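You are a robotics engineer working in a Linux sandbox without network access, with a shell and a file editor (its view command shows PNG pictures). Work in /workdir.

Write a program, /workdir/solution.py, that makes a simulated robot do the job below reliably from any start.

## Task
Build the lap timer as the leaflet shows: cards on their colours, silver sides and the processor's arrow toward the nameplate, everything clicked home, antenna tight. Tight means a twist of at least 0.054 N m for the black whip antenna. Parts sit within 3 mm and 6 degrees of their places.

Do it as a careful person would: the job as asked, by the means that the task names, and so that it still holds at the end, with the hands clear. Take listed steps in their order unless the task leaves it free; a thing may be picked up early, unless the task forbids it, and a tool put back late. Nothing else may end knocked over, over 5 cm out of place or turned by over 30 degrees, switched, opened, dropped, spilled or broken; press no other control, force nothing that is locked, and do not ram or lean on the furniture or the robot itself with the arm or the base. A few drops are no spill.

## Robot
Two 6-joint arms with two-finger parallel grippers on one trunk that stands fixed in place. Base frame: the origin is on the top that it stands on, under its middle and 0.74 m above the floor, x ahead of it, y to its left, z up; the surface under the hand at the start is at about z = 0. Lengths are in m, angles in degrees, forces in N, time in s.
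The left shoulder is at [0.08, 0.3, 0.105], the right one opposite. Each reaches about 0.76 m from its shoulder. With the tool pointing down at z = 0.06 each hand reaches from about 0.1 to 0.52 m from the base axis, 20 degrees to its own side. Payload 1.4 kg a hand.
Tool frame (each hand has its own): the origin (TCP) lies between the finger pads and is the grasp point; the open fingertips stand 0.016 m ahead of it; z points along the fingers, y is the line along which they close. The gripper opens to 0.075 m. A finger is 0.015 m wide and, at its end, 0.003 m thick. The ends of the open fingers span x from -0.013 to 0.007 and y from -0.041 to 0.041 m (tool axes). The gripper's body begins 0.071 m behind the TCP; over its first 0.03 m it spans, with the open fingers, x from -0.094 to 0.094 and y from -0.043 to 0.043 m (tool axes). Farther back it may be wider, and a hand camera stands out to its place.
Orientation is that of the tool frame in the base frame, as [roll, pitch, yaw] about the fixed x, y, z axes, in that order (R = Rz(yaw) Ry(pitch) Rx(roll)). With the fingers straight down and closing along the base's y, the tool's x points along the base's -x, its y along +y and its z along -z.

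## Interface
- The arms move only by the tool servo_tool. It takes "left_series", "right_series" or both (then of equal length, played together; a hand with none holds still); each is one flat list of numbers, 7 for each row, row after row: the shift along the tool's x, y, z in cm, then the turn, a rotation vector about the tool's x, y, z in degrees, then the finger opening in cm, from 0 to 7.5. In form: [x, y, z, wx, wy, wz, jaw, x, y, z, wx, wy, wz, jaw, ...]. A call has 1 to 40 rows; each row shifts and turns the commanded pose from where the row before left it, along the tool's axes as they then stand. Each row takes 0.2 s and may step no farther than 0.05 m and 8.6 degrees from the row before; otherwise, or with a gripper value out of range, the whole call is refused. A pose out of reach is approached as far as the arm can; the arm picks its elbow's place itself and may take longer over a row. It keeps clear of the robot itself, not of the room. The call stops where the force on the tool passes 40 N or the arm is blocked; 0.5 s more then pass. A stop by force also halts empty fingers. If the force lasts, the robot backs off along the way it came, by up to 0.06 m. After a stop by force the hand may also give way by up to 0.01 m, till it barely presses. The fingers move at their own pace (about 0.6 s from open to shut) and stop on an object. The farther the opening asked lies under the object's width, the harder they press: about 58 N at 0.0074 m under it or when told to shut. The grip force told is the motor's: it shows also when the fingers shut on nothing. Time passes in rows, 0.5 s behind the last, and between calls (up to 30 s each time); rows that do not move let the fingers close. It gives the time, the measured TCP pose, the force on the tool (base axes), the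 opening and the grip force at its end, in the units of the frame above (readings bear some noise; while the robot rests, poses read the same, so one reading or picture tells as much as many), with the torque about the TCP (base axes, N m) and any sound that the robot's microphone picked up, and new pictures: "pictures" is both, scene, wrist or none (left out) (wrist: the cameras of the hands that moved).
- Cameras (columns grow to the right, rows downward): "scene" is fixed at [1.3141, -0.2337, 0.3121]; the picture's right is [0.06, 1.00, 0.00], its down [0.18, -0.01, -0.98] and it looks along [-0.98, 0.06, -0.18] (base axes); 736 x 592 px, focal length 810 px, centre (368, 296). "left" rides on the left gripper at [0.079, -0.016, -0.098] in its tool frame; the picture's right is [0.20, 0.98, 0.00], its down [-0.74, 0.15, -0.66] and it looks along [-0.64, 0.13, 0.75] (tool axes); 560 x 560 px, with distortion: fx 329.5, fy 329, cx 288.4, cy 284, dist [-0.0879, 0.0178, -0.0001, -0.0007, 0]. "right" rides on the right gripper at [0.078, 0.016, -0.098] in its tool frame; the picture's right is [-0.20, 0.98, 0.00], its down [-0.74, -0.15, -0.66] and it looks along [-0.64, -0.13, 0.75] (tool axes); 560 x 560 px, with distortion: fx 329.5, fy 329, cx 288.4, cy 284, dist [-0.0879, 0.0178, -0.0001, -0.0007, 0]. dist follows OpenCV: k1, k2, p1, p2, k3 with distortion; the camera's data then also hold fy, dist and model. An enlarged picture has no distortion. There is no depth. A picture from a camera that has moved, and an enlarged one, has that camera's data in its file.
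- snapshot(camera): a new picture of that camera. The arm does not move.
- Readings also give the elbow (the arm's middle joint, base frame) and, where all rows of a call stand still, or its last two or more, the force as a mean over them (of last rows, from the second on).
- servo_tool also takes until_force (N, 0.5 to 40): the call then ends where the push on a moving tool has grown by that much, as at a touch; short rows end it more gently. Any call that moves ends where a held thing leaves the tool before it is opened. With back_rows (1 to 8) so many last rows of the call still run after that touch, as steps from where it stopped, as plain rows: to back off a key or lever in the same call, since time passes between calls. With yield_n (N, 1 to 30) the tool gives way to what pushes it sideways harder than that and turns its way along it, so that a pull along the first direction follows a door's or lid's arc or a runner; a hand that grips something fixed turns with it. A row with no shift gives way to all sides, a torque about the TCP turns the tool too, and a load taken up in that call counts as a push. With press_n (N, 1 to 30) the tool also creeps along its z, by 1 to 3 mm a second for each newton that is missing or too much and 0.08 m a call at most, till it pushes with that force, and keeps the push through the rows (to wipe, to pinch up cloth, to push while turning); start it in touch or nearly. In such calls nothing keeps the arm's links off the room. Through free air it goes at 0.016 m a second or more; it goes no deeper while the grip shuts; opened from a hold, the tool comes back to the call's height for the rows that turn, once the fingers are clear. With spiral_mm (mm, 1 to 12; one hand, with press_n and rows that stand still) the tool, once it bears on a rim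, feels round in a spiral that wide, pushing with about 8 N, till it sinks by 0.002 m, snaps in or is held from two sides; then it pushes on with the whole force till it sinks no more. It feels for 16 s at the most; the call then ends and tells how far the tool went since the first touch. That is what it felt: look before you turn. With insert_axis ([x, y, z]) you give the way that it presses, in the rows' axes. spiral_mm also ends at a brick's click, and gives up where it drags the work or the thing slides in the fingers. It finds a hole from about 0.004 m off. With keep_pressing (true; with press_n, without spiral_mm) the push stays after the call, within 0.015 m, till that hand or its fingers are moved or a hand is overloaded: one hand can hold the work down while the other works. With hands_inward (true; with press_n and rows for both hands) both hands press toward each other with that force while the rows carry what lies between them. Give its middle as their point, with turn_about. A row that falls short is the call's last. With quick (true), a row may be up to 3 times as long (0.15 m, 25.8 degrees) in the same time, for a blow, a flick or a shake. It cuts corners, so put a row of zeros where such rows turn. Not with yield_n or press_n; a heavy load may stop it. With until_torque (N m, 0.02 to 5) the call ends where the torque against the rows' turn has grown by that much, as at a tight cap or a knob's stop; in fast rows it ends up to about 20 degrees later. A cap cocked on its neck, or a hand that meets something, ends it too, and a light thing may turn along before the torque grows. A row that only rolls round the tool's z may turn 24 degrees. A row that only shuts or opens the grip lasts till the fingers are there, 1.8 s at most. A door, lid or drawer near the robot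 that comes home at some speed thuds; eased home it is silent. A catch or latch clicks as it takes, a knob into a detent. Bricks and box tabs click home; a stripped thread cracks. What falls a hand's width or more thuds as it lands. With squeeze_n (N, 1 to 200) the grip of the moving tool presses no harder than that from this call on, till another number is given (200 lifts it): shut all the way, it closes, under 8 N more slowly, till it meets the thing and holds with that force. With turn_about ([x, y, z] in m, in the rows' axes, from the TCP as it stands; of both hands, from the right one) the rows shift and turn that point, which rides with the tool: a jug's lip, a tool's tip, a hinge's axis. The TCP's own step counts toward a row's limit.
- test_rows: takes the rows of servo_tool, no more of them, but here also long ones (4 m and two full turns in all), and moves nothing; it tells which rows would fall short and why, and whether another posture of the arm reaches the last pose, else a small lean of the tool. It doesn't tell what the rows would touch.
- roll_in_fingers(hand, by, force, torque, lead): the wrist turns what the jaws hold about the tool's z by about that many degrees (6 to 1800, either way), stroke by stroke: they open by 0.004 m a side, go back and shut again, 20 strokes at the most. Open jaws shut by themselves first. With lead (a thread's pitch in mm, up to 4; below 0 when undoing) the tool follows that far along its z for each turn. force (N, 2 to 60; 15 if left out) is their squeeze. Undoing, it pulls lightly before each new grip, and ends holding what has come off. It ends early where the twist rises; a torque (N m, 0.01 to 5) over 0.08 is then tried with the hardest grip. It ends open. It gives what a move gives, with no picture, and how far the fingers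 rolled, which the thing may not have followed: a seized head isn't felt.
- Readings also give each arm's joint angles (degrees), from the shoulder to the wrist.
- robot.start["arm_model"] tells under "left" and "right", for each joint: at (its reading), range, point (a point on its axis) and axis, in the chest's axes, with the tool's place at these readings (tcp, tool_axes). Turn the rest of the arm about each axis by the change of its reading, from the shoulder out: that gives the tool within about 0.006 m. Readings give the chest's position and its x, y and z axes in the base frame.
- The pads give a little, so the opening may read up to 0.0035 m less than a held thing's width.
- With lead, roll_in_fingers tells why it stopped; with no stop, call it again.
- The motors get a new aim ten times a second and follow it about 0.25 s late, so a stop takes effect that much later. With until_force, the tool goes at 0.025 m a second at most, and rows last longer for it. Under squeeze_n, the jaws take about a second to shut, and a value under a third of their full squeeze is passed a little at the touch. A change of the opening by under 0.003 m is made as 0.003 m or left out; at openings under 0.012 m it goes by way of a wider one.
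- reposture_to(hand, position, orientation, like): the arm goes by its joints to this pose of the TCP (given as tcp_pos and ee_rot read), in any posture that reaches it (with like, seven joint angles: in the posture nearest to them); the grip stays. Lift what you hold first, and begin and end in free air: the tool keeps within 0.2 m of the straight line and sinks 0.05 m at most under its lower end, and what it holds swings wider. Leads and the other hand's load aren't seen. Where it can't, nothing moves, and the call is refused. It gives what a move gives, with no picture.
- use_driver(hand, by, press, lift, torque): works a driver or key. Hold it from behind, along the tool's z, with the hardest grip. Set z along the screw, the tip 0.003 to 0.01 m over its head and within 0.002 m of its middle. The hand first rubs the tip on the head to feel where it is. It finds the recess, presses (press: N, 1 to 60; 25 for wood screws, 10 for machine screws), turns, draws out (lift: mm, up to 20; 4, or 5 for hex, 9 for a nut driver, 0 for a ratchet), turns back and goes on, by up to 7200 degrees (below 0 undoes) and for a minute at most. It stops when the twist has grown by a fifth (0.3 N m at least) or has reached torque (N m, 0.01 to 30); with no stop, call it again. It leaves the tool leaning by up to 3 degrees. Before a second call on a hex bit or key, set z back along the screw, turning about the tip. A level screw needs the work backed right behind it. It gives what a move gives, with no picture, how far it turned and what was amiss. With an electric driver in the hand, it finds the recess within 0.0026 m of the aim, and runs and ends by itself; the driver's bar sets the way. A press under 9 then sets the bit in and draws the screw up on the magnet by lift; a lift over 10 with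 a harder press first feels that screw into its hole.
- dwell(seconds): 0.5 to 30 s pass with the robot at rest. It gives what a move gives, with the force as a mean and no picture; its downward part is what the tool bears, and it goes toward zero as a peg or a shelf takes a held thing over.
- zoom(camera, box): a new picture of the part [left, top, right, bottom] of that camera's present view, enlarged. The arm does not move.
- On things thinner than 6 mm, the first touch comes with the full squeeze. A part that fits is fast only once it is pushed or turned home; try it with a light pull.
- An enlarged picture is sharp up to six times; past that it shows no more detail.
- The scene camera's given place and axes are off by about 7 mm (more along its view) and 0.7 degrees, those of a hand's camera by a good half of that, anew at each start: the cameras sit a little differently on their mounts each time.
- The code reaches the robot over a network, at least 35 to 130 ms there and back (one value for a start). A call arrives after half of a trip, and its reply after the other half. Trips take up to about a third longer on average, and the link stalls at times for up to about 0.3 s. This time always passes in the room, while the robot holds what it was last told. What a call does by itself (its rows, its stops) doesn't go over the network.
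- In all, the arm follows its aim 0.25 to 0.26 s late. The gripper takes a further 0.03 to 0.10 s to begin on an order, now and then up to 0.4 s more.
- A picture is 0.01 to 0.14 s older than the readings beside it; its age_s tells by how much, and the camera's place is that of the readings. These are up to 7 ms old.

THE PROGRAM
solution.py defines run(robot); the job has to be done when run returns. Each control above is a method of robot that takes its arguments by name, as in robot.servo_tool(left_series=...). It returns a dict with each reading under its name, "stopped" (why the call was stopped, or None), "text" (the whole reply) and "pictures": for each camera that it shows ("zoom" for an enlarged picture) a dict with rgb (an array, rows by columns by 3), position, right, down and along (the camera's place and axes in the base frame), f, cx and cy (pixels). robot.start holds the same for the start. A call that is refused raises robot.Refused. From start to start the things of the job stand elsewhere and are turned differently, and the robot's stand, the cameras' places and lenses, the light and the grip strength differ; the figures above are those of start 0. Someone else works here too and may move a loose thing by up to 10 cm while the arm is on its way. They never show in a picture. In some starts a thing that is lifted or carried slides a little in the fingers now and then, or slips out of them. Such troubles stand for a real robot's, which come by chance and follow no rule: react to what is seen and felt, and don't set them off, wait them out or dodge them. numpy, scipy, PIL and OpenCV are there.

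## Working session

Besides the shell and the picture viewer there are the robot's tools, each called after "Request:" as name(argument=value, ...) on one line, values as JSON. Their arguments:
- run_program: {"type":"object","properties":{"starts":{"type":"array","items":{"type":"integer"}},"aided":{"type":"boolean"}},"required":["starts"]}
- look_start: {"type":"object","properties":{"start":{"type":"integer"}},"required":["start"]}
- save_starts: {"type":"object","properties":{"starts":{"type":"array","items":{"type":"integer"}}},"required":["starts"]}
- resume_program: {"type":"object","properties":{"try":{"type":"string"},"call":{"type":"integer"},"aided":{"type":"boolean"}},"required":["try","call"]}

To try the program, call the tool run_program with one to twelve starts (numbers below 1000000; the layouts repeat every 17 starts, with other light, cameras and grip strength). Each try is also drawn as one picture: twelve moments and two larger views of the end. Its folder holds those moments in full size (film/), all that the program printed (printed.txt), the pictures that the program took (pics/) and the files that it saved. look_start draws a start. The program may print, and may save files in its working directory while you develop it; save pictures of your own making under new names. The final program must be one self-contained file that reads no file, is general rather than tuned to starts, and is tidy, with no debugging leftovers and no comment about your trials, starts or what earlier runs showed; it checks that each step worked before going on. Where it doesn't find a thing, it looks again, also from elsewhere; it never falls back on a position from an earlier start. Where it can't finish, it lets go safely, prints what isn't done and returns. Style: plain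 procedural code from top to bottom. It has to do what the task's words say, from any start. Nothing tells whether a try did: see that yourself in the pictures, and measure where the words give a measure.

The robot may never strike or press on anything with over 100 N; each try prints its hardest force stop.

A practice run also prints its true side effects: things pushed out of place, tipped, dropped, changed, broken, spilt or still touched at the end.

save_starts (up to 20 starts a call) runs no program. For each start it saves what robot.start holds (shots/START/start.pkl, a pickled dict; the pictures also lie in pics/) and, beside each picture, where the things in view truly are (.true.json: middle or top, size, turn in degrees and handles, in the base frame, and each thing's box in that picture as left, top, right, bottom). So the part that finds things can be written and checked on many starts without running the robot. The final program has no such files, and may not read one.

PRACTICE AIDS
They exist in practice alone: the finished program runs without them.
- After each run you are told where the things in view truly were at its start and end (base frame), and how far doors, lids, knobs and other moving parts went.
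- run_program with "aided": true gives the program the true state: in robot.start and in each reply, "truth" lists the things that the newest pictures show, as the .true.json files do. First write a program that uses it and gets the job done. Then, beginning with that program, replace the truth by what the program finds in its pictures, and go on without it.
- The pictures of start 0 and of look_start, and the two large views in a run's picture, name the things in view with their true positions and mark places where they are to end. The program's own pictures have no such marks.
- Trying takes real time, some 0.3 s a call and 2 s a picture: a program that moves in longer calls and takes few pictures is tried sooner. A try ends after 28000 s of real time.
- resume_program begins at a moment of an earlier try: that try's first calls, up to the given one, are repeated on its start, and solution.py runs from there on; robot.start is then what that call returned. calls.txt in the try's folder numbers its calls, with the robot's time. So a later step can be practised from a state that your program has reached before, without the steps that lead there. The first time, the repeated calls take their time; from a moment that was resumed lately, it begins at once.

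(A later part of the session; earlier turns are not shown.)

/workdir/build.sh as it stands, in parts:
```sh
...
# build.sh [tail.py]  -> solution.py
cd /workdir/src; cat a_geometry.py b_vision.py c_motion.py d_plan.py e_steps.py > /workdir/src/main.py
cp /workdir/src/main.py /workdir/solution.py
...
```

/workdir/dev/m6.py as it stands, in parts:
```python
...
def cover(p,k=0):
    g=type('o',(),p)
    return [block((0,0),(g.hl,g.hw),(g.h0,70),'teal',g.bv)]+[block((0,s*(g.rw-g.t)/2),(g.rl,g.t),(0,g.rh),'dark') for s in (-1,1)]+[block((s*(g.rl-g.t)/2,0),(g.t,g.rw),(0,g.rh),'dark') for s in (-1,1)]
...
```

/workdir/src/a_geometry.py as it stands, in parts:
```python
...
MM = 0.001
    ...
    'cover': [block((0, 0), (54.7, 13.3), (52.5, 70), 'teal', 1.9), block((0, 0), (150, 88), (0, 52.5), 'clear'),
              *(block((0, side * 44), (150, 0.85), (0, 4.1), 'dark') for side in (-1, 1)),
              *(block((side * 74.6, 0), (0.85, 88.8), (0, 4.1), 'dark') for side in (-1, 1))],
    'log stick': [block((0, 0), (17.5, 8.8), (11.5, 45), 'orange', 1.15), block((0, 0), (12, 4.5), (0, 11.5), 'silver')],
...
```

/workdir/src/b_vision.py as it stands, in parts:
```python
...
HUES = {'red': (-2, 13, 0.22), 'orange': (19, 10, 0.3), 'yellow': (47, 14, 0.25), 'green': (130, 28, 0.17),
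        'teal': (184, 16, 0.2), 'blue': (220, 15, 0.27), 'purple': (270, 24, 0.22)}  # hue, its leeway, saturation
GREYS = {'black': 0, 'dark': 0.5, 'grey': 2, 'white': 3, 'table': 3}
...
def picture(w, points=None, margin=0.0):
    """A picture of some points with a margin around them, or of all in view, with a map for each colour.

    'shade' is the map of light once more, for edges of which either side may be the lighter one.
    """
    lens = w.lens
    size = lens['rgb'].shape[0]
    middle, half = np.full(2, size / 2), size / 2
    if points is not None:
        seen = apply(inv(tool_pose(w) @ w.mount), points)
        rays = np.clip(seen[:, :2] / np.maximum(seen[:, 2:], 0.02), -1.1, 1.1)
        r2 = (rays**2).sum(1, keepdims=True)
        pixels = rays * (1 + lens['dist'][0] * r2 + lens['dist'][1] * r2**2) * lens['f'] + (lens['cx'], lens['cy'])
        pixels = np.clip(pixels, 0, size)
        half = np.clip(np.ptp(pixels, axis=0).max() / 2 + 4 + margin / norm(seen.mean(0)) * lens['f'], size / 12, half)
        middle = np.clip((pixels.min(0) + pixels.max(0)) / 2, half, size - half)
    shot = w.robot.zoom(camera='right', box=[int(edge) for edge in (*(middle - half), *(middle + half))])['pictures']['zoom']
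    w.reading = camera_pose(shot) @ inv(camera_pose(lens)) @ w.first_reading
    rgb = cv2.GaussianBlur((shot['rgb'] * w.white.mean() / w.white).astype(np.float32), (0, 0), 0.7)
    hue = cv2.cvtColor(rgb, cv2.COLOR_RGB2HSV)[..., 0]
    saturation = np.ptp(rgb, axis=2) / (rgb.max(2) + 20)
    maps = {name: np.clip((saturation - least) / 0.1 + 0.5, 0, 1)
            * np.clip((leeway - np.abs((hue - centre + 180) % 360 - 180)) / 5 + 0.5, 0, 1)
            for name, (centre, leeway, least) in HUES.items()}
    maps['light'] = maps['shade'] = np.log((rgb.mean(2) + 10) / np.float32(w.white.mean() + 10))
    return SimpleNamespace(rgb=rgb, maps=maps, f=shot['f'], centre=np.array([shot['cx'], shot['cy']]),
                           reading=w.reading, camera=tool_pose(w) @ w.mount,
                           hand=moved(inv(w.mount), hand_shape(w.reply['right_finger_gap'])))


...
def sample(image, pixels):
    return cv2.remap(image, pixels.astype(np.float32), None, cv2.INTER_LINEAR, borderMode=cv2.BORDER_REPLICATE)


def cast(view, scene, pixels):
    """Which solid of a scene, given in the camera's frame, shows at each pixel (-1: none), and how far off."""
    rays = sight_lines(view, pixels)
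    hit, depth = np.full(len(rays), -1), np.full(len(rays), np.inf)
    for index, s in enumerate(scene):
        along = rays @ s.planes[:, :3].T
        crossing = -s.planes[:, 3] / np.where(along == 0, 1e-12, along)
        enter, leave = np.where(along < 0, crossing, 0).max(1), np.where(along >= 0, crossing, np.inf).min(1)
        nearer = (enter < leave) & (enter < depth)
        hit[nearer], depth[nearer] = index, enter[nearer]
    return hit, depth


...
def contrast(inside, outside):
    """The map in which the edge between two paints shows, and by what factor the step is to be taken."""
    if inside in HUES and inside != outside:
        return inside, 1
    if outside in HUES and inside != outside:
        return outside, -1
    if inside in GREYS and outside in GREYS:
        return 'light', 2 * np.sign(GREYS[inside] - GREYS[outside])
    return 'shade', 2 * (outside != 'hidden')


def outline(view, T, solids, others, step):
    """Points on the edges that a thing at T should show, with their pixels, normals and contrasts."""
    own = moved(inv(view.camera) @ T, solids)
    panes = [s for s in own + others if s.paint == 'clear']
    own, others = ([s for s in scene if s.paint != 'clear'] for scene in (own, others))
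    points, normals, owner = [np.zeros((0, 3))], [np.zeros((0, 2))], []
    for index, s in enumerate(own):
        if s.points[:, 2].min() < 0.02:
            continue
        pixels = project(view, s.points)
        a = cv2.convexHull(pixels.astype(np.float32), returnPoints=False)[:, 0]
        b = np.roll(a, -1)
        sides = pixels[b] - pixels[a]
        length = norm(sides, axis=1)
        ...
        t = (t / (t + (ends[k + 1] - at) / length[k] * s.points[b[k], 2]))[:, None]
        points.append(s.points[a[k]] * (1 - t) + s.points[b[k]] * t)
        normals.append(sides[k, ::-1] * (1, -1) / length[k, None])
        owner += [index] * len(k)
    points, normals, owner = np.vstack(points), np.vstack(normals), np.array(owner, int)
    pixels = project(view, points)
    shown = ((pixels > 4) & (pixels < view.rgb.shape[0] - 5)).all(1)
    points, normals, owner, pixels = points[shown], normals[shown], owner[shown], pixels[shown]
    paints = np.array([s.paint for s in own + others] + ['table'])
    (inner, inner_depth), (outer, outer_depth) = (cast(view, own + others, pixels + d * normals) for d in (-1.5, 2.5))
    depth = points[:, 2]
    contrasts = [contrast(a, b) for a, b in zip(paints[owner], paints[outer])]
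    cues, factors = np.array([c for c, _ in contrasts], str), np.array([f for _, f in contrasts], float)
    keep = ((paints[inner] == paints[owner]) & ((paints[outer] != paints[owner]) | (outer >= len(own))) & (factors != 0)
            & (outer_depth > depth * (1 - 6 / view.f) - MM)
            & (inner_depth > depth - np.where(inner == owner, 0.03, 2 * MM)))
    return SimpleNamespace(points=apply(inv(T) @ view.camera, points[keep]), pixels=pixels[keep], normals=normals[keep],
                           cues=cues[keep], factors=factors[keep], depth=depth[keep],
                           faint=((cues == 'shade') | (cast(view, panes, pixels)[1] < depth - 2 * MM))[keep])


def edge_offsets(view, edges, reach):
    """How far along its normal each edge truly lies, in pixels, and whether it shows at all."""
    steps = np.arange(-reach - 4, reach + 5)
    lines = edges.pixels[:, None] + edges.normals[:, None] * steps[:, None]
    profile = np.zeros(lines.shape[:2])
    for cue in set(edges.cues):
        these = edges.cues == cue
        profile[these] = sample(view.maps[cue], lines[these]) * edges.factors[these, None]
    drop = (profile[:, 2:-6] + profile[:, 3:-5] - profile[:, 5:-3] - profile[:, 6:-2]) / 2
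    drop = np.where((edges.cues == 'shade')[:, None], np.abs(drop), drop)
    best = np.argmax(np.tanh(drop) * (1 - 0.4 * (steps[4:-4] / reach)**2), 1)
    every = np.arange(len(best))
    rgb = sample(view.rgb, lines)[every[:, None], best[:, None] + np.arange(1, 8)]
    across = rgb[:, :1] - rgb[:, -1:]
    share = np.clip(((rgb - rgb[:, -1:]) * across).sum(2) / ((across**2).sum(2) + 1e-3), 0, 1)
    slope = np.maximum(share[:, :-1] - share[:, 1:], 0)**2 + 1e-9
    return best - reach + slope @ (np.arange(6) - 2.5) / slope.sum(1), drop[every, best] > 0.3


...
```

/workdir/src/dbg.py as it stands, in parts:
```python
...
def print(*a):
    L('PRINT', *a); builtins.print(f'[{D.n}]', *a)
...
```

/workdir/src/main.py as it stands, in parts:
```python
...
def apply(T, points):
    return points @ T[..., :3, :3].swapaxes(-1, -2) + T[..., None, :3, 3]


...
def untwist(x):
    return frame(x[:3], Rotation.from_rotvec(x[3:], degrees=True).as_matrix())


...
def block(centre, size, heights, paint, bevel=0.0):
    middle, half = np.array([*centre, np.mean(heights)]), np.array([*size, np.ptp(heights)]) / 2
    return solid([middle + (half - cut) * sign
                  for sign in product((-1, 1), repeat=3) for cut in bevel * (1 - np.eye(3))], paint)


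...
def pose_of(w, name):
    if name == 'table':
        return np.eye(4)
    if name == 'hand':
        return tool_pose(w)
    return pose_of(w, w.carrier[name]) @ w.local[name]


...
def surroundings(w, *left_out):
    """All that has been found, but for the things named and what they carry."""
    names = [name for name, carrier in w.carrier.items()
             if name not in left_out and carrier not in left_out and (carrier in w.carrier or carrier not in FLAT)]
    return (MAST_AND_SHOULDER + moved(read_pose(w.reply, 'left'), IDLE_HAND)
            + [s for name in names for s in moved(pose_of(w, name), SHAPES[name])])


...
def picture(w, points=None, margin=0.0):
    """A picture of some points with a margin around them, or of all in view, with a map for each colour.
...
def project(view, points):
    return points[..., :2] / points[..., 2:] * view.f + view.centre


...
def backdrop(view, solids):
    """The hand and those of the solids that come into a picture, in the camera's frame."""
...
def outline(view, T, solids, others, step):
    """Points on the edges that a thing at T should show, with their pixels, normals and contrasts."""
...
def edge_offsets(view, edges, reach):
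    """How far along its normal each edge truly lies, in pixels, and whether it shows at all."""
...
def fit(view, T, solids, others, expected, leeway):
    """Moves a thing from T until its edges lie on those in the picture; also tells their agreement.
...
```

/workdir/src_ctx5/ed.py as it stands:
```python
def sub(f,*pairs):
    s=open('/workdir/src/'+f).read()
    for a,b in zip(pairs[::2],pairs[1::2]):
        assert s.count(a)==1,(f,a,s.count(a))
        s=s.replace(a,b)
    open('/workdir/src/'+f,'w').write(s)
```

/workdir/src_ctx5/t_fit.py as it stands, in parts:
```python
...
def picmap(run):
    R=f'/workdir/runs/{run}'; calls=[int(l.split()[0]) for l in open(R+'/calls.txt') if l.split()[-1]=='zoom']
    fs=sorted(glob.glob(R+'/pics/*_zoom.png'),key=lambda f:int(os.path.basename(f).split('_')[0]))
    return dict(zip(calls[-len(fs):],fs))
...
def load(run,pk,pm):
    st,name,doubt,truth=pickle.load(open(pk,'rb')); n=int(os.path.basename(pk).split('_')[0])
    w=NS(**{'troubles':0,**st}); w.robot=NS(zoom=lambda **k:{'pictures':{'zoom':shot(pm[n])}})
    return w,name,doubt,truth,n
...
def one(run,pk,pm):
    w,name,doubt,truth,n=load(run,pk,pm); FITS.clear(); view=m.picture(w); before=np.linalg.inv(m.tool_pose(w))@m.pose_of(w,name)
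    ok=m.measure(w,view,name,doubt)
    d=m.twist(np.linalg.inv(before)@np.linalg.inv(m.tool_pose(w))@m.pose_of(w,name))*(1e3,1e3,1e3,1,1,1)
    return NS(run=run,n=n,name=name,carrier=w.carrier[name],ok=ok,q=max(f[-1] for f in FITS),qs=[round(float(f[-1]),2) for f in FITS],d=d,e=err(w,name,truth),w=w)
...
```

View /workdir/pics/m.png

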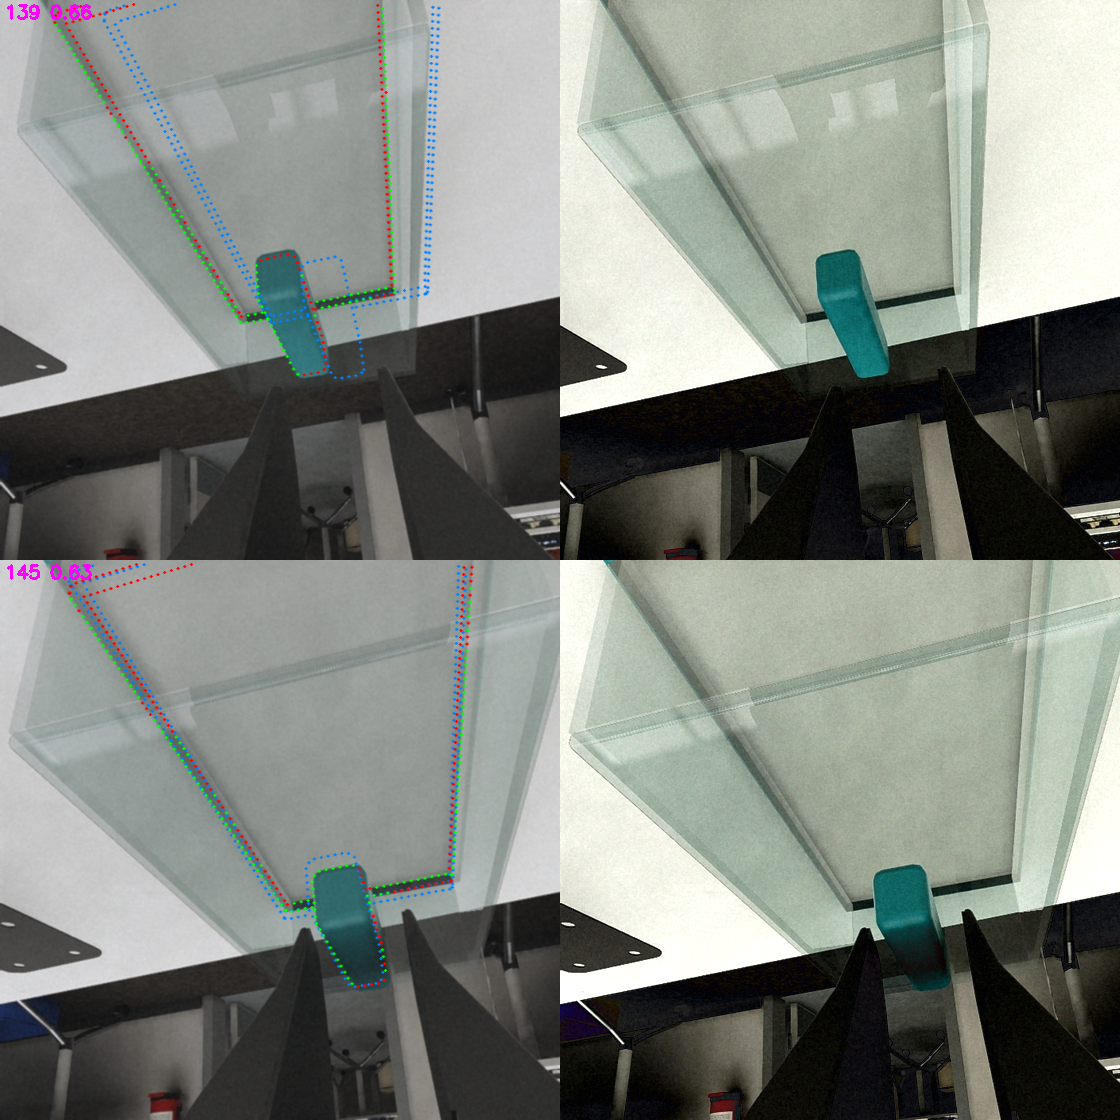

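```bash
cd /workdir/src; cat > t_wire.py <<'EOF'
import sys, t_fit as t, main as m, numpy as np, cv2, itertools
ims=[]
for a in sys.argv[1:]:
    if 'start' in a: run=a; pm=t.picmap(run); continue
    n=int(a); r=t.one(run,f'/workdir/runs/{run}/st/{n}_cover.pkl',pm); print(n,r.qs,r.d,r.e)
    view,solids,others,expected,seen,q=t.FITS[int(np.argmax([f[-1]-0.1*(i>1) for i,f in enumerate(t.FITS)]))]
    im=cv2.convertScaleAbs(cv2.imread(pm[n]),alpha=1.4,beta=-40)
    for s in (m.block((0,0),(150,88),(0,52.5),'a'),m.block((0,0),(54.7,13.3),(52.5,70),'a')):
        P=np.unique(s.points,axis=0)
        for p,q_ in itertools.combinations(P,2):
            if (np.abs(p-q_)>1e-6).sum()==1:
                c=m.apply(np.linalg.inv(view.camera)@seen,np.linspace(p,q_,30)); c=c[c[:,2]>0.01]
                for u in m.project(view,c): cv2.circle(im,tuple((u*16).astype(int)),12,(0,0,255),-1,cv2.LINE_AA,4)
    ims.append(im)
while len(ims)%2: ims.append(ims[0]*0)
cv2.imwrite('/workdir/pics/m.png',np.vstack([np.hstack(ims[i:i+2]) for i in range(0,len(ims),2)]))
EOF
grep -h "look cover" ../runs/027_start12/log.txt | awk '{print $1}' | tr '\n' ' '; python3 t_wire.py 027_start7 145 139 027_start12 434 383
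```

```text
#312 #314 #317 #320 #322 #325 #328 #330 #333 #336 #338 #341 #344 #346 #349 #354 #356 #358 #360 #362 #363 #365 #367 #368 #374 #376 #378 #380 #382 #384 #386 #387 #393 #395 #397 #399 #403 #408 #415 #420 #422 #424 #426 #427 #428 #430 #431 #432 #434 #436 #443 #445 #447 #451 #457 #459 #461 #463 #465 #467 #484 #486 #488 #490 #492 #494 #496 #498 #500 #505 #512 #516 #518 #520 #524 #530 #532 #534 #536 #538 #549 145 [0.58, 0.58, 0.59, 0.59, 0.54, 0.63, 0.6] [ 1.   0.6  0.   0.  -0.1  0. ] [nan nan nan  0.]
139 [0.33, 0.66] [  0.1 -16.   -4.3  -1.1  -0.5  -1.1] [nan nan nan  0.]
434 [0.5, 0.5, 0.51, 0.34, 0.34, 0.51, 0.52] [-0.3 -0.  -0.2  0.1 -0.   0.4] [nan nan nan  0.]Traceback (most recent call last):
  File "/workdir/src/t_wire.py", line 5, in <module>
    n=int(a); r=t.one(run,f'/workdir/runs/{run}/st/{n}_cover.pkl',pm); print(n,r.qs,r.d,r.e)
                ~~~~~^^^^^^^^^^^^^^^^^^^^^^^^^^^^^^^^^^^^^^^^^^^^^^^^
  File "/workdir/src/t_fit.py", line 38, in one
    w,name,doubt,truth,n=load(run,pk,pm); FITS.clear(); view=m.picture(w); before=np.linalg.inv(m.tool_pose(w))@m.pose_of(w,name)
                         ~~~~^^^^^^^^^^^
  File "/workdir/src/t_fit.py", line 14, in load
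    st,name,doubt,truth=pickle.load(open(pk,'rb')); n=int(os.path.basename(pk).split('_')[0])
                                    ~~~~^^^^^^^^^
FileNotFoundError: [Errno 2] No such file or directory: '/workdir/runs/027_start12/st/383_cover.pkl'
```

View /workdir/pics/m.png

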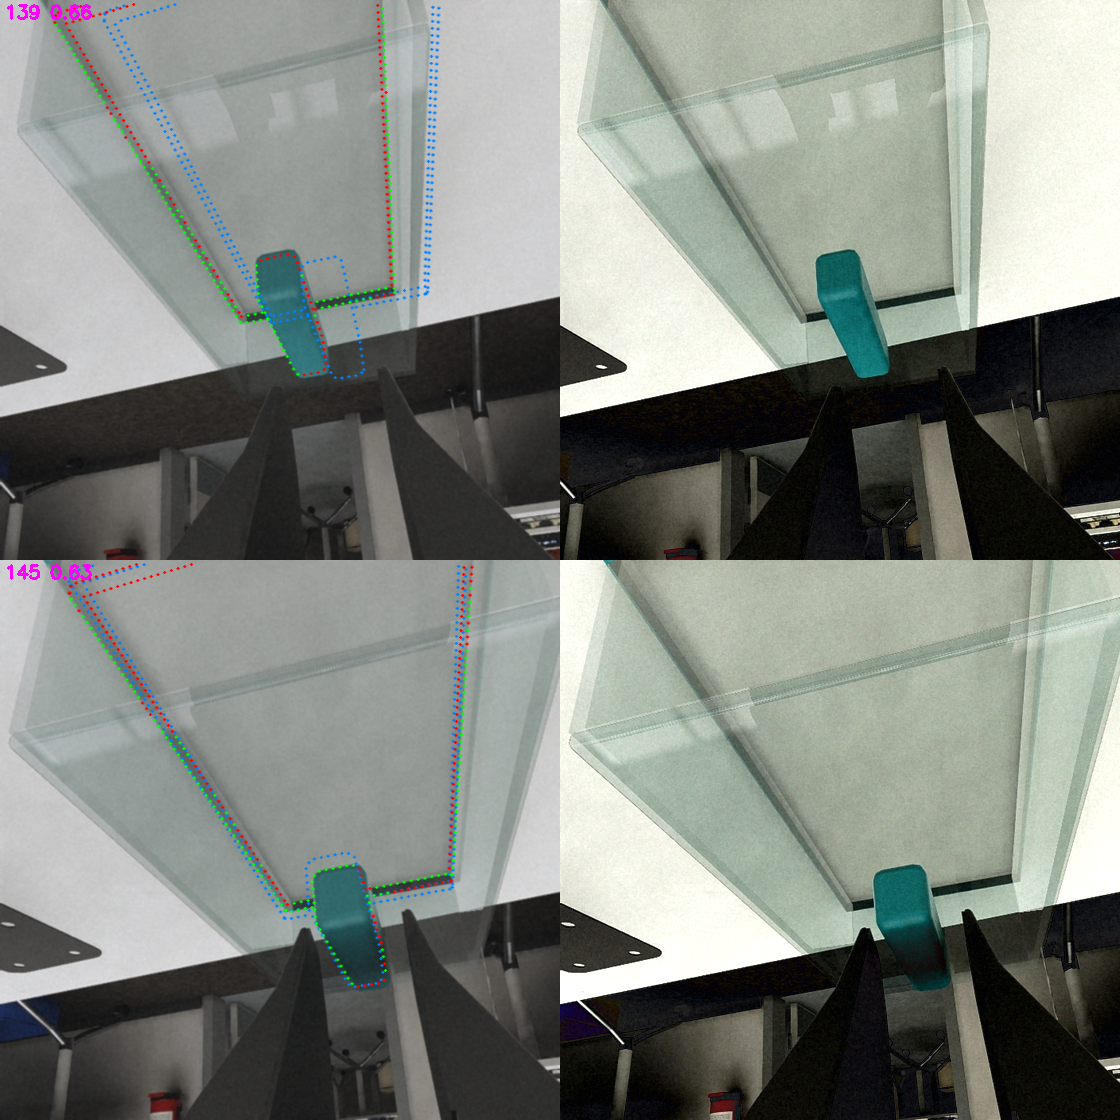

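```bash
cd /workdir/src; python3 t_wire.py 027_start7 145 027_start12 434 384 467
```

```text
145 [0.58, 0.58, 0.59, 0.59, 0.54, 0.63, 0.6] [ 1.   0.6  0.   0.  -0.1  0. ] [nan nan nan  0.]
434 [0.5, 0.5, 0.51, 0.34, 0.34, 0.51, 0.52] [-0.3 -0.  -0.2  0.1 -0.   0.4] [nan nan nan  0.]
384 [0.02, 0.02, 0.48, 0.29, 0.75] [-1.5  1.2 -9.7  1.8  1.2  0.2] [nan nan nan  0.]
467 [0.62, 0.62] [ 0. -0.  0. -0. -0.  0.] [  0.9  -4.5 -14.4  -0.9]
```

View /workdir/pics/m.png

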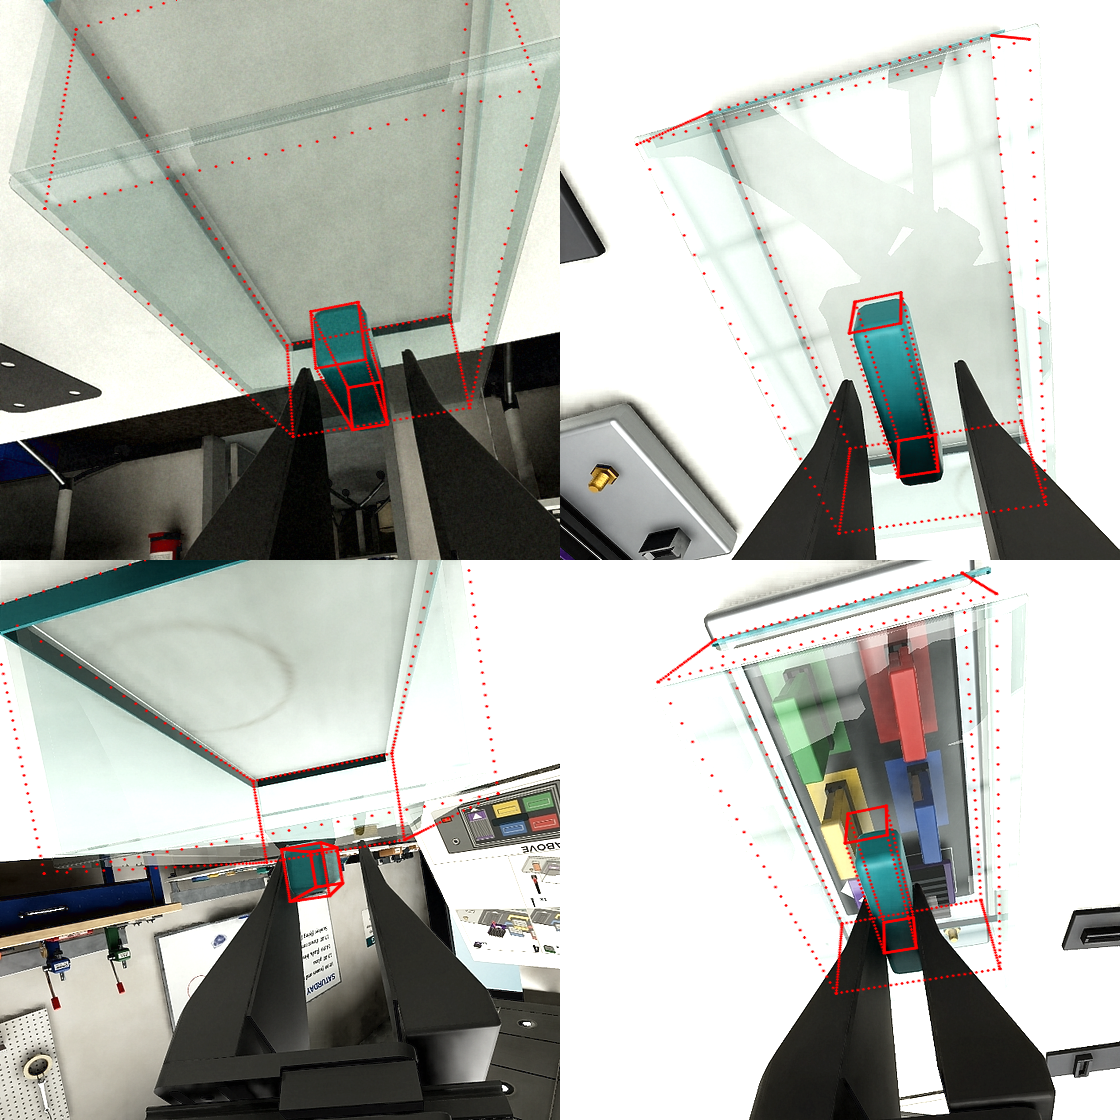

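```bash
cd /workdir/src; python3 - <<'EOF'
import t_fit as t, main as m, numpy as np, cv2
ims=[]
for run,n in (('027_start7',145),('027_start12',434),('027_start12',467),('027_start12',384),('027_start16',391),('027_start8',442)):
    import glob
    pm=t.picmap(run); pk=sorted(glob.glob(f'/workdir/runs/{run}/st/*_cover.pkl'),key=lambda f:abs(int(f.split('/')[-1].split('_')[0])-n))[0]
    w,name,doubt,truth,n=t.load(run,pk,pm); v=m.picture(w); rgb=cv2.GaussianBlur(v.rgb,(0,0),0.8)
    tint=np.log((rgb[...,1]+rgb[...,2]+20)/(2*rgb[...,0]+20))
    print(n,w.white,np.percentile(tint,[5,25,50,75,90]).round(3)*100)
    ims.append(np.clip(tint*1600+60,0,255).astype(np.uint8))
im=np.vstack([np.hstack(ims[:3]),np.hstack(ims[3:])]); cv2.imwrite('/workdir/pics/m.png',cv2.resize(im,None,fx=.8,fy=.8,interpolation=cv2.INTER_AREA))
EOF
```

```text
145 [202. 203. 194.] [-5.  -0.5  1.2  2.9  4.9]
434 [232. 233. 226.] [-1.1  0.5  1.2  2.6  4.2]
467 [232. 233. 226.] [-3.4  0.6  1.1  3.   4.6]
384 [232. 233. 226.] [-4.5 -1.8  0.9  3.   5.5]
391 [233. 232. 224.] [-5.  -2.1 -0.2  3.4  7.6]
442 [197. 205. 205.] [-6.9  0.1  2.8  4.1  6.8]
```

View /workdir/pics/m.png

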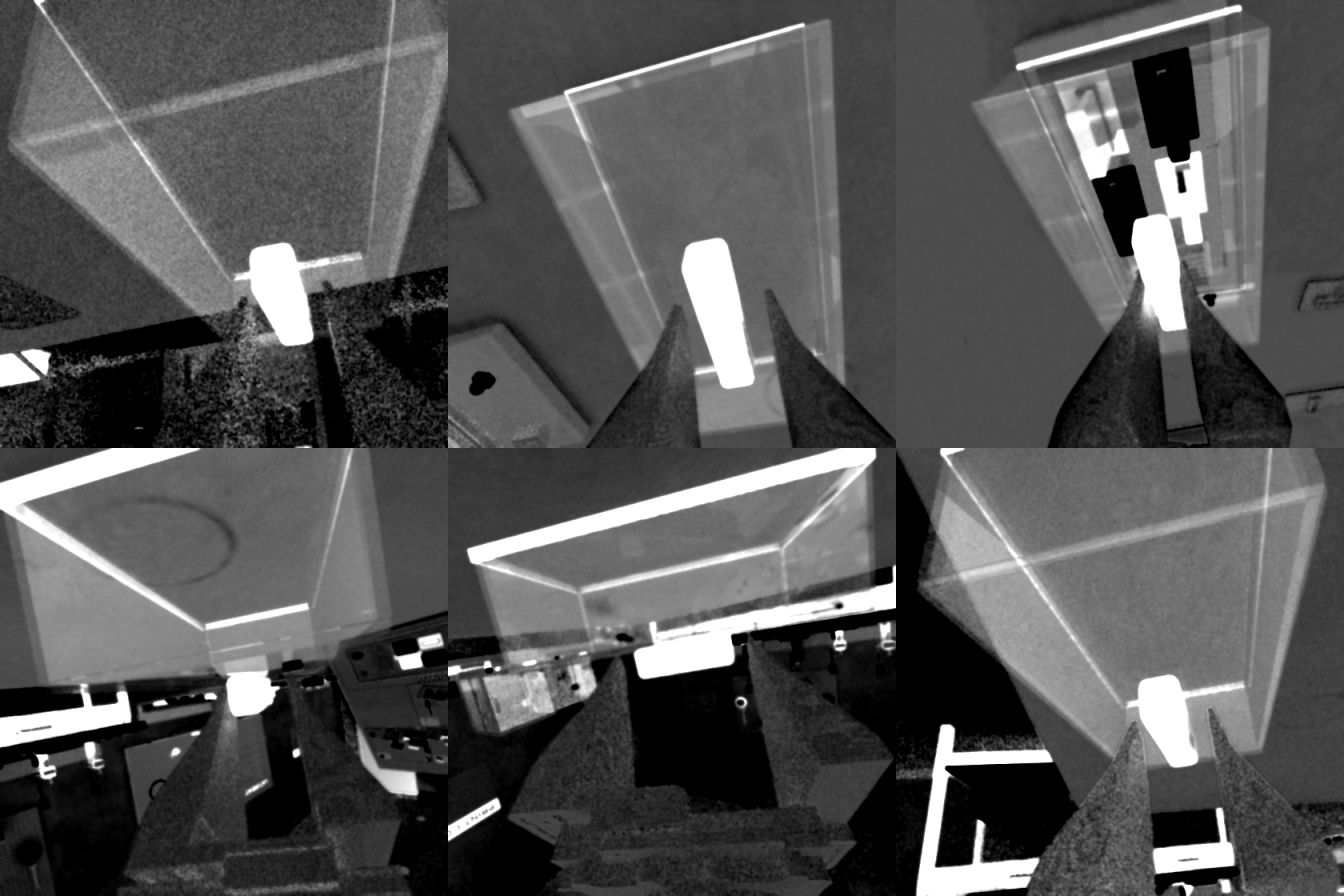

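```bash
cd /workdir/src; cat > t_cover.py <<'EOF'
"""replay all cover measurements: quality, shift, error against truth"""
import sys,glob,pickle,os,t_fit as t, main as m, numpy as np
from multiprocessing import Pool
def job(run):
    pm=t.picmap(run); out=[]
    for pk in glob.glob(f'/workdir/runs/{run}/st/*_cover.pkl'):
        r=t.one(run,pk,pm); del r.w; out.append(r)
    return out
if __name__=='__main__':
    runs=[os.path.basename(r) for r in sorted(glob.glob('/workdir/runs/02[57]_start*'))]
    R=sum(Pool(2).map(job,runs),[]); pickle.dump(R,open(f'/tmp/cov_{sys.argv[1]}.pkl','wb'))
    for c in ('table','hand','base'):
        S=[r for r in R if r.carrier==c]; q=np.array([r.q for r in S]); E=np.array([r.e for r in S]); E=E[~np.isnan(E[:,0])]
        print(c,len(S),'fail',sum(not r.ok for r in S),'q pct',np.percentile(q,[2,10,50,90]).round(2).tolist(), 'e med/mad/max',*((np.median(E,0),np.median(np.abs(E-np.median(E,0)),0),np.abs(E).max(0)) if len(E) else ()))
    print('low:',' '.join(f'{r.run[2]}_{r.run[9:]}:{r.n}={r.q:.2f}' for r in sorted(R,key=lambda r:r.q)[:14]))
EOF
../build.sh dbg.py; time OMP_NUM_THREADS=1 python3 t_cover.py old
cat > /tmp/e3.py <<'EOF'
from ed import sub
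sub('a_geometry.py', "(150, 0.85), (0, 4.1), 'dark')", "(150, 0.85), (0, 4.1), 'rim')", "(0.85, 88.8), (0, 4.1), 'dark')", "(0.85, 88.8), (0, 4.1), 'rim')")
sub('b_vision.py',
"""    'shade' is the map of light once more, for edges of which either side may be the lighter one.
""","""    'shade' is the map of light once more, for edges of which either side may be the lighter one;
    'tint' is the faint blue-green of the clear cover.
""",
"""    return SimpleNamespace(rgb=rgb, maps=maps,""",
"""    tint = np.log((rgb[..., 1] + rgb[..., 2] + 20) / (2 * rgb[..., 0] + 20))
    maps['tint'] = 25 * cv2.GaussianBlur(np.clip(tint, -0.04, 0.12), (0, 0), 1)
    return SimpleNamespace(rgb=rgb, maps=maps,""",
"""    if inside in HUES and inside != outside:
        return inside, 1
""","""    if inside in ('clear', 'rim'):
        return 'tint', int(outside in GREYS)
    if inside in HUES and inside != outside:
        return inside, 1
""",
"""    panes = [s for s in own + others if s.paint == 'clear']
    own, others = ([s for s in scene if s.paint != 'clear'] for scene in (own, others))
""","""    scene = own + others
""",
"""    paints = np.array([s.paint for s in own + others] + ['table'])
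    (inner, inner_depth), (outer, outer_depth) = (cast(view, own + others, pixels + d * normals) for d in (-1.5, 2.5))
""","""    paints = np.array([s.paint for s in scene] + ['table'])
    (inner, inner_depth), (outer, outer_depth) = (cast(view, scene, pixels + d * normals, 'clear') for d in (-1.5, 2.5))
    behind_pane = cast(view, [s for s in scene if s.paint == 'clear'], pixels)[1] < points[:, 2] - 2 * MM
""",
"""    keep = ((paints[inner] == paints[owner]) & ((paints[outer] != paints[owner]) | (outer >= len(own))) & (factors != 0)
""","""    keep = ((paints[inner] == paints[np.where(paints[owner] == 'clear', outer, owner)])
            & ((paints[outer] != paints[owner]) | (outer >= len(own))) & (factors != 0)
""",
"faint=((cues == 'shade') | (cast(view, panes, pixels)[1] < depth - 2 * MM))[keep])", "faint=((cues == 'shade') | behind_pane)[keep])",
"""def cast(view, scene, pixels):""","""def cast(view, scene, pixels, see_through=None):""",
"nearer = (enter < leave) & (enter < depth)", "nearer = (enter < leave) & (enter < depth) & (s.paint != see_through)",
"""    every = np.arange(len(best))
    rgb = sample(view.rgb, lines)[every[:, None], best[:, None] + np.arange(1, 8)]
""","""    every = np.arange(len(best))
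    window = every[:, None], best[:, None] + np.arange(1, 8)
    rgb = sample(view.rgb, lines)[window]
""",
"""    slope = np.maximum(share[:, :-1] - share[:, 1:], 0)**2 + 1e-9
""","""    share = np.where((edges.cues == 'tint')[:, None], profile[window], share)
    slope = np.maximum(share[:, :-1] - share[:, 1:], 0)**2 + 1e-9
""")
EOF
PYTHONPATH=. python3 /tmp/e3.py; ../build.sh dbg.py; OMP_NUM_THREADS=1 python3 t_cover.py new; python3 t_fit.py one 027_start7 145 027_start12 434 384 467:cover 027_start16 391 027_start9 312:cover
```

```text
1600 /workdir/solution.py
table 196 fail 11 q pct [0.33, 0.58, 0.8, 0.92] e med/mad/max
hand 107 fail 0 q pct [0.64, 0.67, 0.77, 0.88] e med/mad/max [0.1 0.2 1.3 0.1] [0.8 0.4 0.6 0.3] [ 9.2  4.9 17.9  1.7]
base 10 fail 0 q pct [0.59, 0.59, 0.79, 0.87] e med/mad/max [0.1 0.3 0.5 0.1] [0.1 0.2 0.1 0.1] [0.4 0.7 1.  0.4]
low: 7_16:305=0.20 7_11:280=0.21 7_12:386=0.22 7_16:306=0.27 7_11:281=0.34 7_12:430=0.45 7_12:427=0.47 7_12:431=0.48 7_12:426=0.48 7_12:367=0.49 7_12:362=0.50 7_12:432=0.51 7_12:424=0.52 7_12:436=0.52
1608 /workdir/solution.py
table 196 fail 28 q pct [0.2, 0.46, 0.59, 0.68] e med/mad/max
hand 107 fail 29 q pct [0.42, 0.44, 0.54, 0.67] e med/mad/max [-0.   0.2  0.4  0.2] [0.7 0.4 1.3 0.5] [ 9.3  5.  17.1  2.2]
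base 10 fail 1 q pct [0.53, 0.53, 0.66, 0.71] e med/mad/max [ 0.1 -0.2 -0.8  0.9] [0.2 0.6 0.4 0.2] [0.6 1.4 1.2 1.6]
low: 7_16:305=0.10 7_16:306=0.16 7_11:280=0.17 7_12:386=0.19 7_11:281=0.21 7_12:467=0.29 7_12:365=0.37 7_12:384=0.39 7_12:367=0.39 7_12:362=0.41 7_12:461=0.42 7_15:334=0.42 7_9:404=0.42 7_12:380=0.42
145 cover table False [0.41, 0.4, 0.54, 0.44, 0.35, 0.41, 0.36] [ 0. -0.  0.  0. -0.  0.] [nan nan nan  0.]
434 cover table True [0.52, 0.52, 0.67, 0.62, 0.47, 0.56, 0.48] [-0.6  1.6  5.4 -0.4 -1.5  1. ] [nan nan nan  0.]
384 cover table False [0.14, 0.12, 0.39, 0.14, 0.36, 0.34, 0.23] [-0.  0. -0.  0.  0.  0.] [nan nan nan  0.]
467 cover hand False [0.26, 0.26, 0.29, 0.26, 0.25, 0.11, 0.14, 0.12, 0.09] [ 0. -0.  0.  0. -0.  0.] [  0.9  -4.5 -14.4  -0.9]
391 cover table True [0.56, 0.56, 0.55, 0.56, 0.57, 0.46, 0.41] [-0.1 -1.6 -0.  -0.1  0.1  0.2] [nan nan nan  0.]
312 cover table True [0.52, 0.52, 0.52, 0.52, 0.52, 0.52, 0.52] [-4.3  0.3 14.7 -1.3 -1.4 -2.7] [nan nan nan  0.]
real	0m29.641s
user	0m56.360s
sys	0m0.308s
```

View /workdir/pics/m.png

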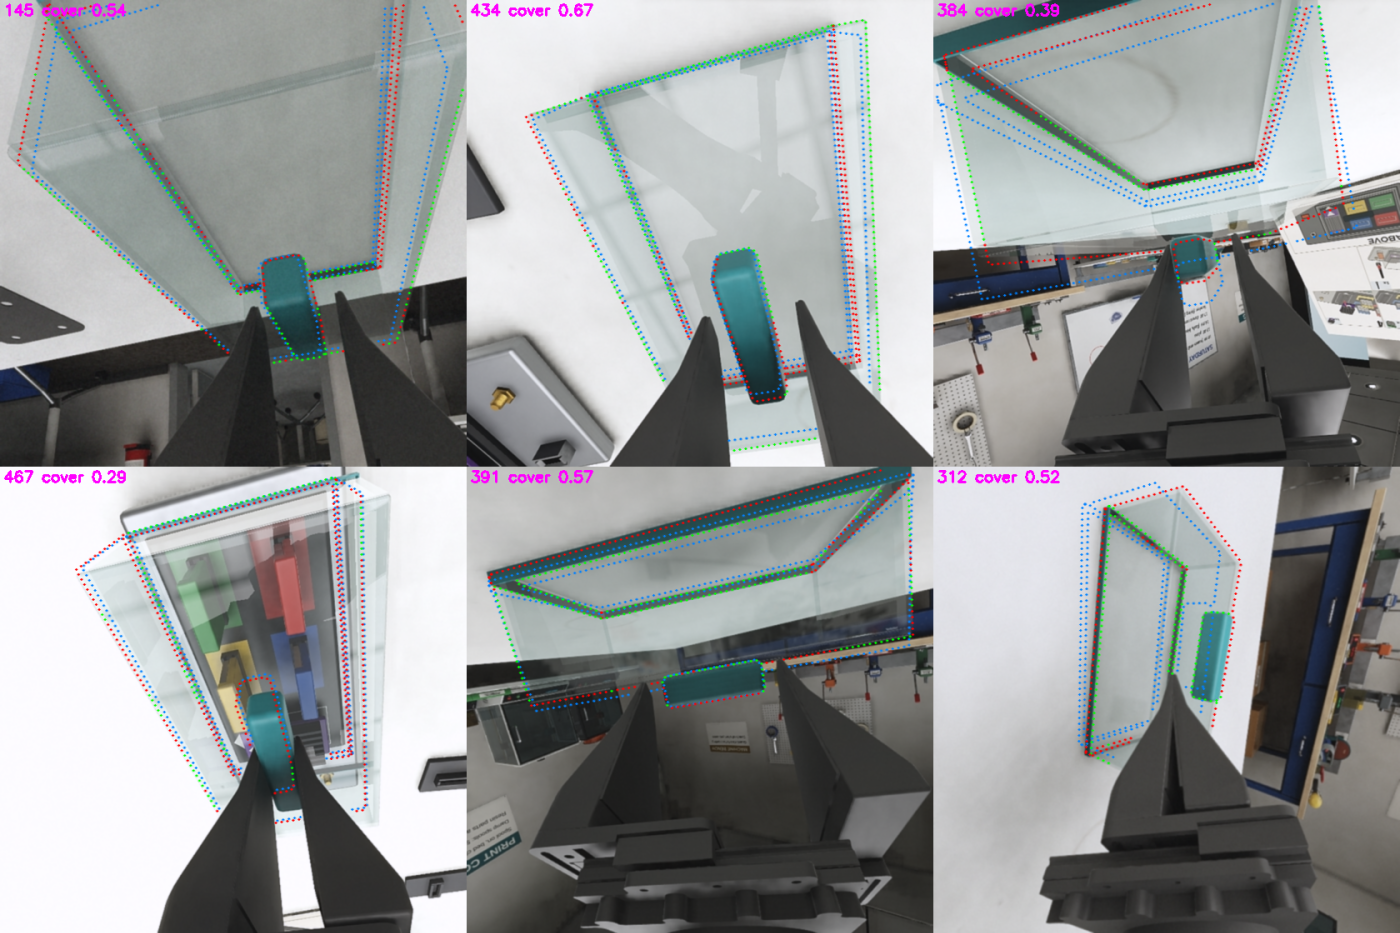

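```bash
cd /workdir/src; python3 - <<'EOF'
import pickle
st,name,doubt,truth=pickle.load(open('/workdir/runs/027_start7/st/145_cover.pkl','rb')); print(truth['clear cover'])
EOF
cat > t_dims.py <<'EOF'
import sys,glob,pickle,os,t_fit as t, main as m, numpy as np, cv2
from numpy.linalg import inv
R=[r for r in pickle.load(open('/tmp/cov_old.pkl','rb')) if r.carrier=='table' and r.q>0.6]
rng=np.random.default_rng(0); R=[R[i] for i in rng.permutation(len(R))[:48]]
names='L W H rL rW rT rH kL kW kTop r0'.split()
th=np.array([150,88,52.5,150,88.8,0.85,4.1,54.7,13.3,70,0.]); sig=np.array([3,3,3,.01,3,2,2,2,2,.01,.01])
def boxes(th):
    L,W,H,rL,rW,rT,rH,kL,kW,kT,r0=th
    return [((0,0),(kL,kW),(H,kT),'teal',1.9),((0,0),(L,W),(0,H),'clear',0),*(((0,s*(rW-rT)/2),(rL,rT),(r0,rH),'rim',0) for s in (-1,1)),*(((s*(rL-rT)/2,0),(rT,rW),(r0,rH),'rim',0) for s in (-1,1))]
def ch(th): 
    B=boxes(th); return np.array([[*b[0],np.mean(b[2])] for b in B])*1e-3,np.array([[*b[1],np.ptp(b[2])] for b in B])*.5e-3
V=[]
for r in R:
    pm=t.picmap(r.run); w,name,doubt,truth,n=t.load(r.run,f'/workdir/runs/{r.run}/st/{r.n}_cover.pkl',pm); v=m.picture(w)
    v.maps={k:v.maps[k] for k in ('tint','teal','light','shade')}; v.maps.update({k:v.maps['teal']*0 for k in m.HUES if k!='teal'})
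    T=m.pose_of(w,'cover')@m.untwist(r.d*(1e-3,1e-3,1e-3,1,1,1)); V.append([v,T,m.backdrop(v,m.surroundings(w,'cover'))])
th0=th.copy()
for it in range(9):
    solids=[m.block(*b) for b in boxes(th)]; c,h=ch(th); A=np.diag(1/sig**2); g=(th0-th)/sig**2; Q=[]
    for item in V:
        v,T,others=item; T,q=m.fit(v,T,solids,others,T,np.diag([5e-3]*3+[2]*3)); item[1]=T; Q.append(q)
        if q<0.4: continue
        e=m.outline(v,T,solids,others,5); off,sh=m.edge_offsets(v,e,7 if it<5 else 4); P,N,off=e.points[sh],e.normals[sh],off[sh]
        d=np.abs(P[:,None]-c)-h; own=np.argmin(np.abs(d.max(2))+np.abs(np.sort(d,2)[...,1])*(np.arange(6)>0)+(e.cues[sh]=='teal')[:,None]*(np.arange(6)>0),1); u=(P-c[own])/h[own]
        f=lambda th,T:(m.project(v,m.apply(inv(v.camera)@T,ch(th)[0][own]+u*ch(th)[1][own]))*N).sum(1)
        f0=f(th,T); J=np.array([(f(th+.01*x,T)-f0)/.01 for x in np.eye(len(th))]+[(f(th,T@m.untwist(x*1e-5))-f0)/1e-5 for x in np.eye(6)]).T
        W=1/(1+(off/(3 if it<5 else 1.5))**2)**2/9; H=(J.T*W)@J; b=(J.T*W)@off; k=len(th); H[k:,k:]+=np.diag([1e4]*3+[.1]*3)
        S=H[:k,k:]@inv(H[k:,k:]); A+=H[:k,:k]-S@H[k:,:k]; g+=b[:k]-S@b[k:]
    th=th+1.3*np.linalg.solve(A,g); print(it,'q %.3f'%np.median(Q),' '.join(f'{a}={b:.2f}' for a,b in zip(names,th)))
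EOF
OMP_NUM_THREADS=2 python3 t_dims.py
```

```text
{'name': 'clear cover', 'centre': [0.264, -0.317, 0.035], 'size': [0.15, 0.088, 0.07], 'yaw': 86.0, 'tilt': 0, 'foot_top_z': [0.0, 0.07]}
0 q 0.553 L=149.83 W=86.61 H=52.40 rL=150.00 rW=89.17 rT=0.55 rH=5.39 kL=55.08 kW=12.95 kTop=70.00 r0=0.01
1 q 0.738 L=149.01 W=86.57 H=51.99 rL=150.00 rW=89.21 rT=0.54 rH=5.46 kL=54.60 kW=12.83 kTop=69.99 r0=0.01
2 q 0.742 L=148.73 W=86.55 H=51.69 rL=150.00 rW=89.25 rT=0.54 rH=5.45 kL=54.41 kW=12.79 kTop=69.99 r0=0.01
3 q 0.736 L=148.26 W=86.68 H=51.41 rL=150.00 rW=89.29 rT=0.55 rH=5.44 kL=54.27 kW=12.76 kTop=69.99 r0=0.01
4 q 0.728 L=147.61 W=86.74 H=51.09 rL=150.00 rW=89.20 rT=0.53 rH=5.48 kL=54.14 kW=12.68 kTop=69.99 r0=0.01
5 q 0.748 L=147.26 W=86.81 H=50.85 rL=150.00 rW=89.18 rT=0.58 rH=5.43 kL=53.99 kW=12.74 kTop=70.00 r0=0.00
6 q 0.749 L=147.04 W=86.88 H=50.68 rL=150.00 rW=89.18 rT=0.60 rH=5.41 kL=53.92 kW=12.79 kTop=70.00 r0=0.00
7 q 0.755 L=146.89 W=86.93 H=50.55 rL=150.00 rW=89.17 rT=0.61 rH=5.41 kL=53.86 kW=12.84 kTop=70.00 r0=0.00
8 q 0.762 L=146.78 W=86.94 H=50.46 rL=150.00 rW=89.15 rT=0.61 rH=5.40 kL=53.82 kW=12.86 kTop=70.00 r0=0.00
```

```bash
cd /workdir/src; sed -i 's/^th=np.array(\[150,88,52.5,150,88.8,0.85,4.1,54.7,13.3,70,0.\]); sig=.*/th=np.array([146.5,86.9,50.2,150,89.1,0.6,5.4,53.8,12.9,70,0.]); sig=np.array([3,3,3,.01,3,2,2,2,2,2,.01])/; s/range(9)/range(16)/; s/it<5/it<3/g; s/th+1.3/th+1.6/; s/\[:48\]/[:70]/' t_dims.py; OMP_NUM_THREADS=2 python3 t_dims.py | awk 'NR%3==1'
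```

```text
0 q 0.761 L=146.38 W=86.66 H=50.21 rL=150.00 rW=88.91 rT=0.60 rH=5.30 kL=54.23 kW=12.85 kTop=68.91 r0=0.00
3 q 0.762 L=146.05 W=86.54 H=50.24 rL=150.00 rW=88.79 rT=0.63 rH=5.34 kL=54.41 kW=12.98 kTop=68.93 r0=-0.00
6 q 0.760 L=146.00 W=86.59 H=50.17 rL=150.00 rW=88.78 rT=0.64 rH=5.33 kL=54.42 kW=13.05 kTop=68.90 r0=0.00
9 q 0.763 L=146.07 W=86.62 H=50.12 rL=150.00 rW=88.77 rT=0.64 rH=5.33 kL=54.41 kW=13.04 kTop=68.92 r0=0.00
12 q 0.758 L=146.28 W=86.68 H=50.06 rL=150.00 rW=88.75 rT=0.64 rH=5.33 kL=54.38 kW=13.00 kTop=68.94 r0=0.00
15 q 0.779 L=146.69 W=86.81 H=49.94 rL=150.00 rW=88.76 rT=0.63 rH=5.34 kL=54.32 kW=12.97 kTop=68.97 r0=0.00
```

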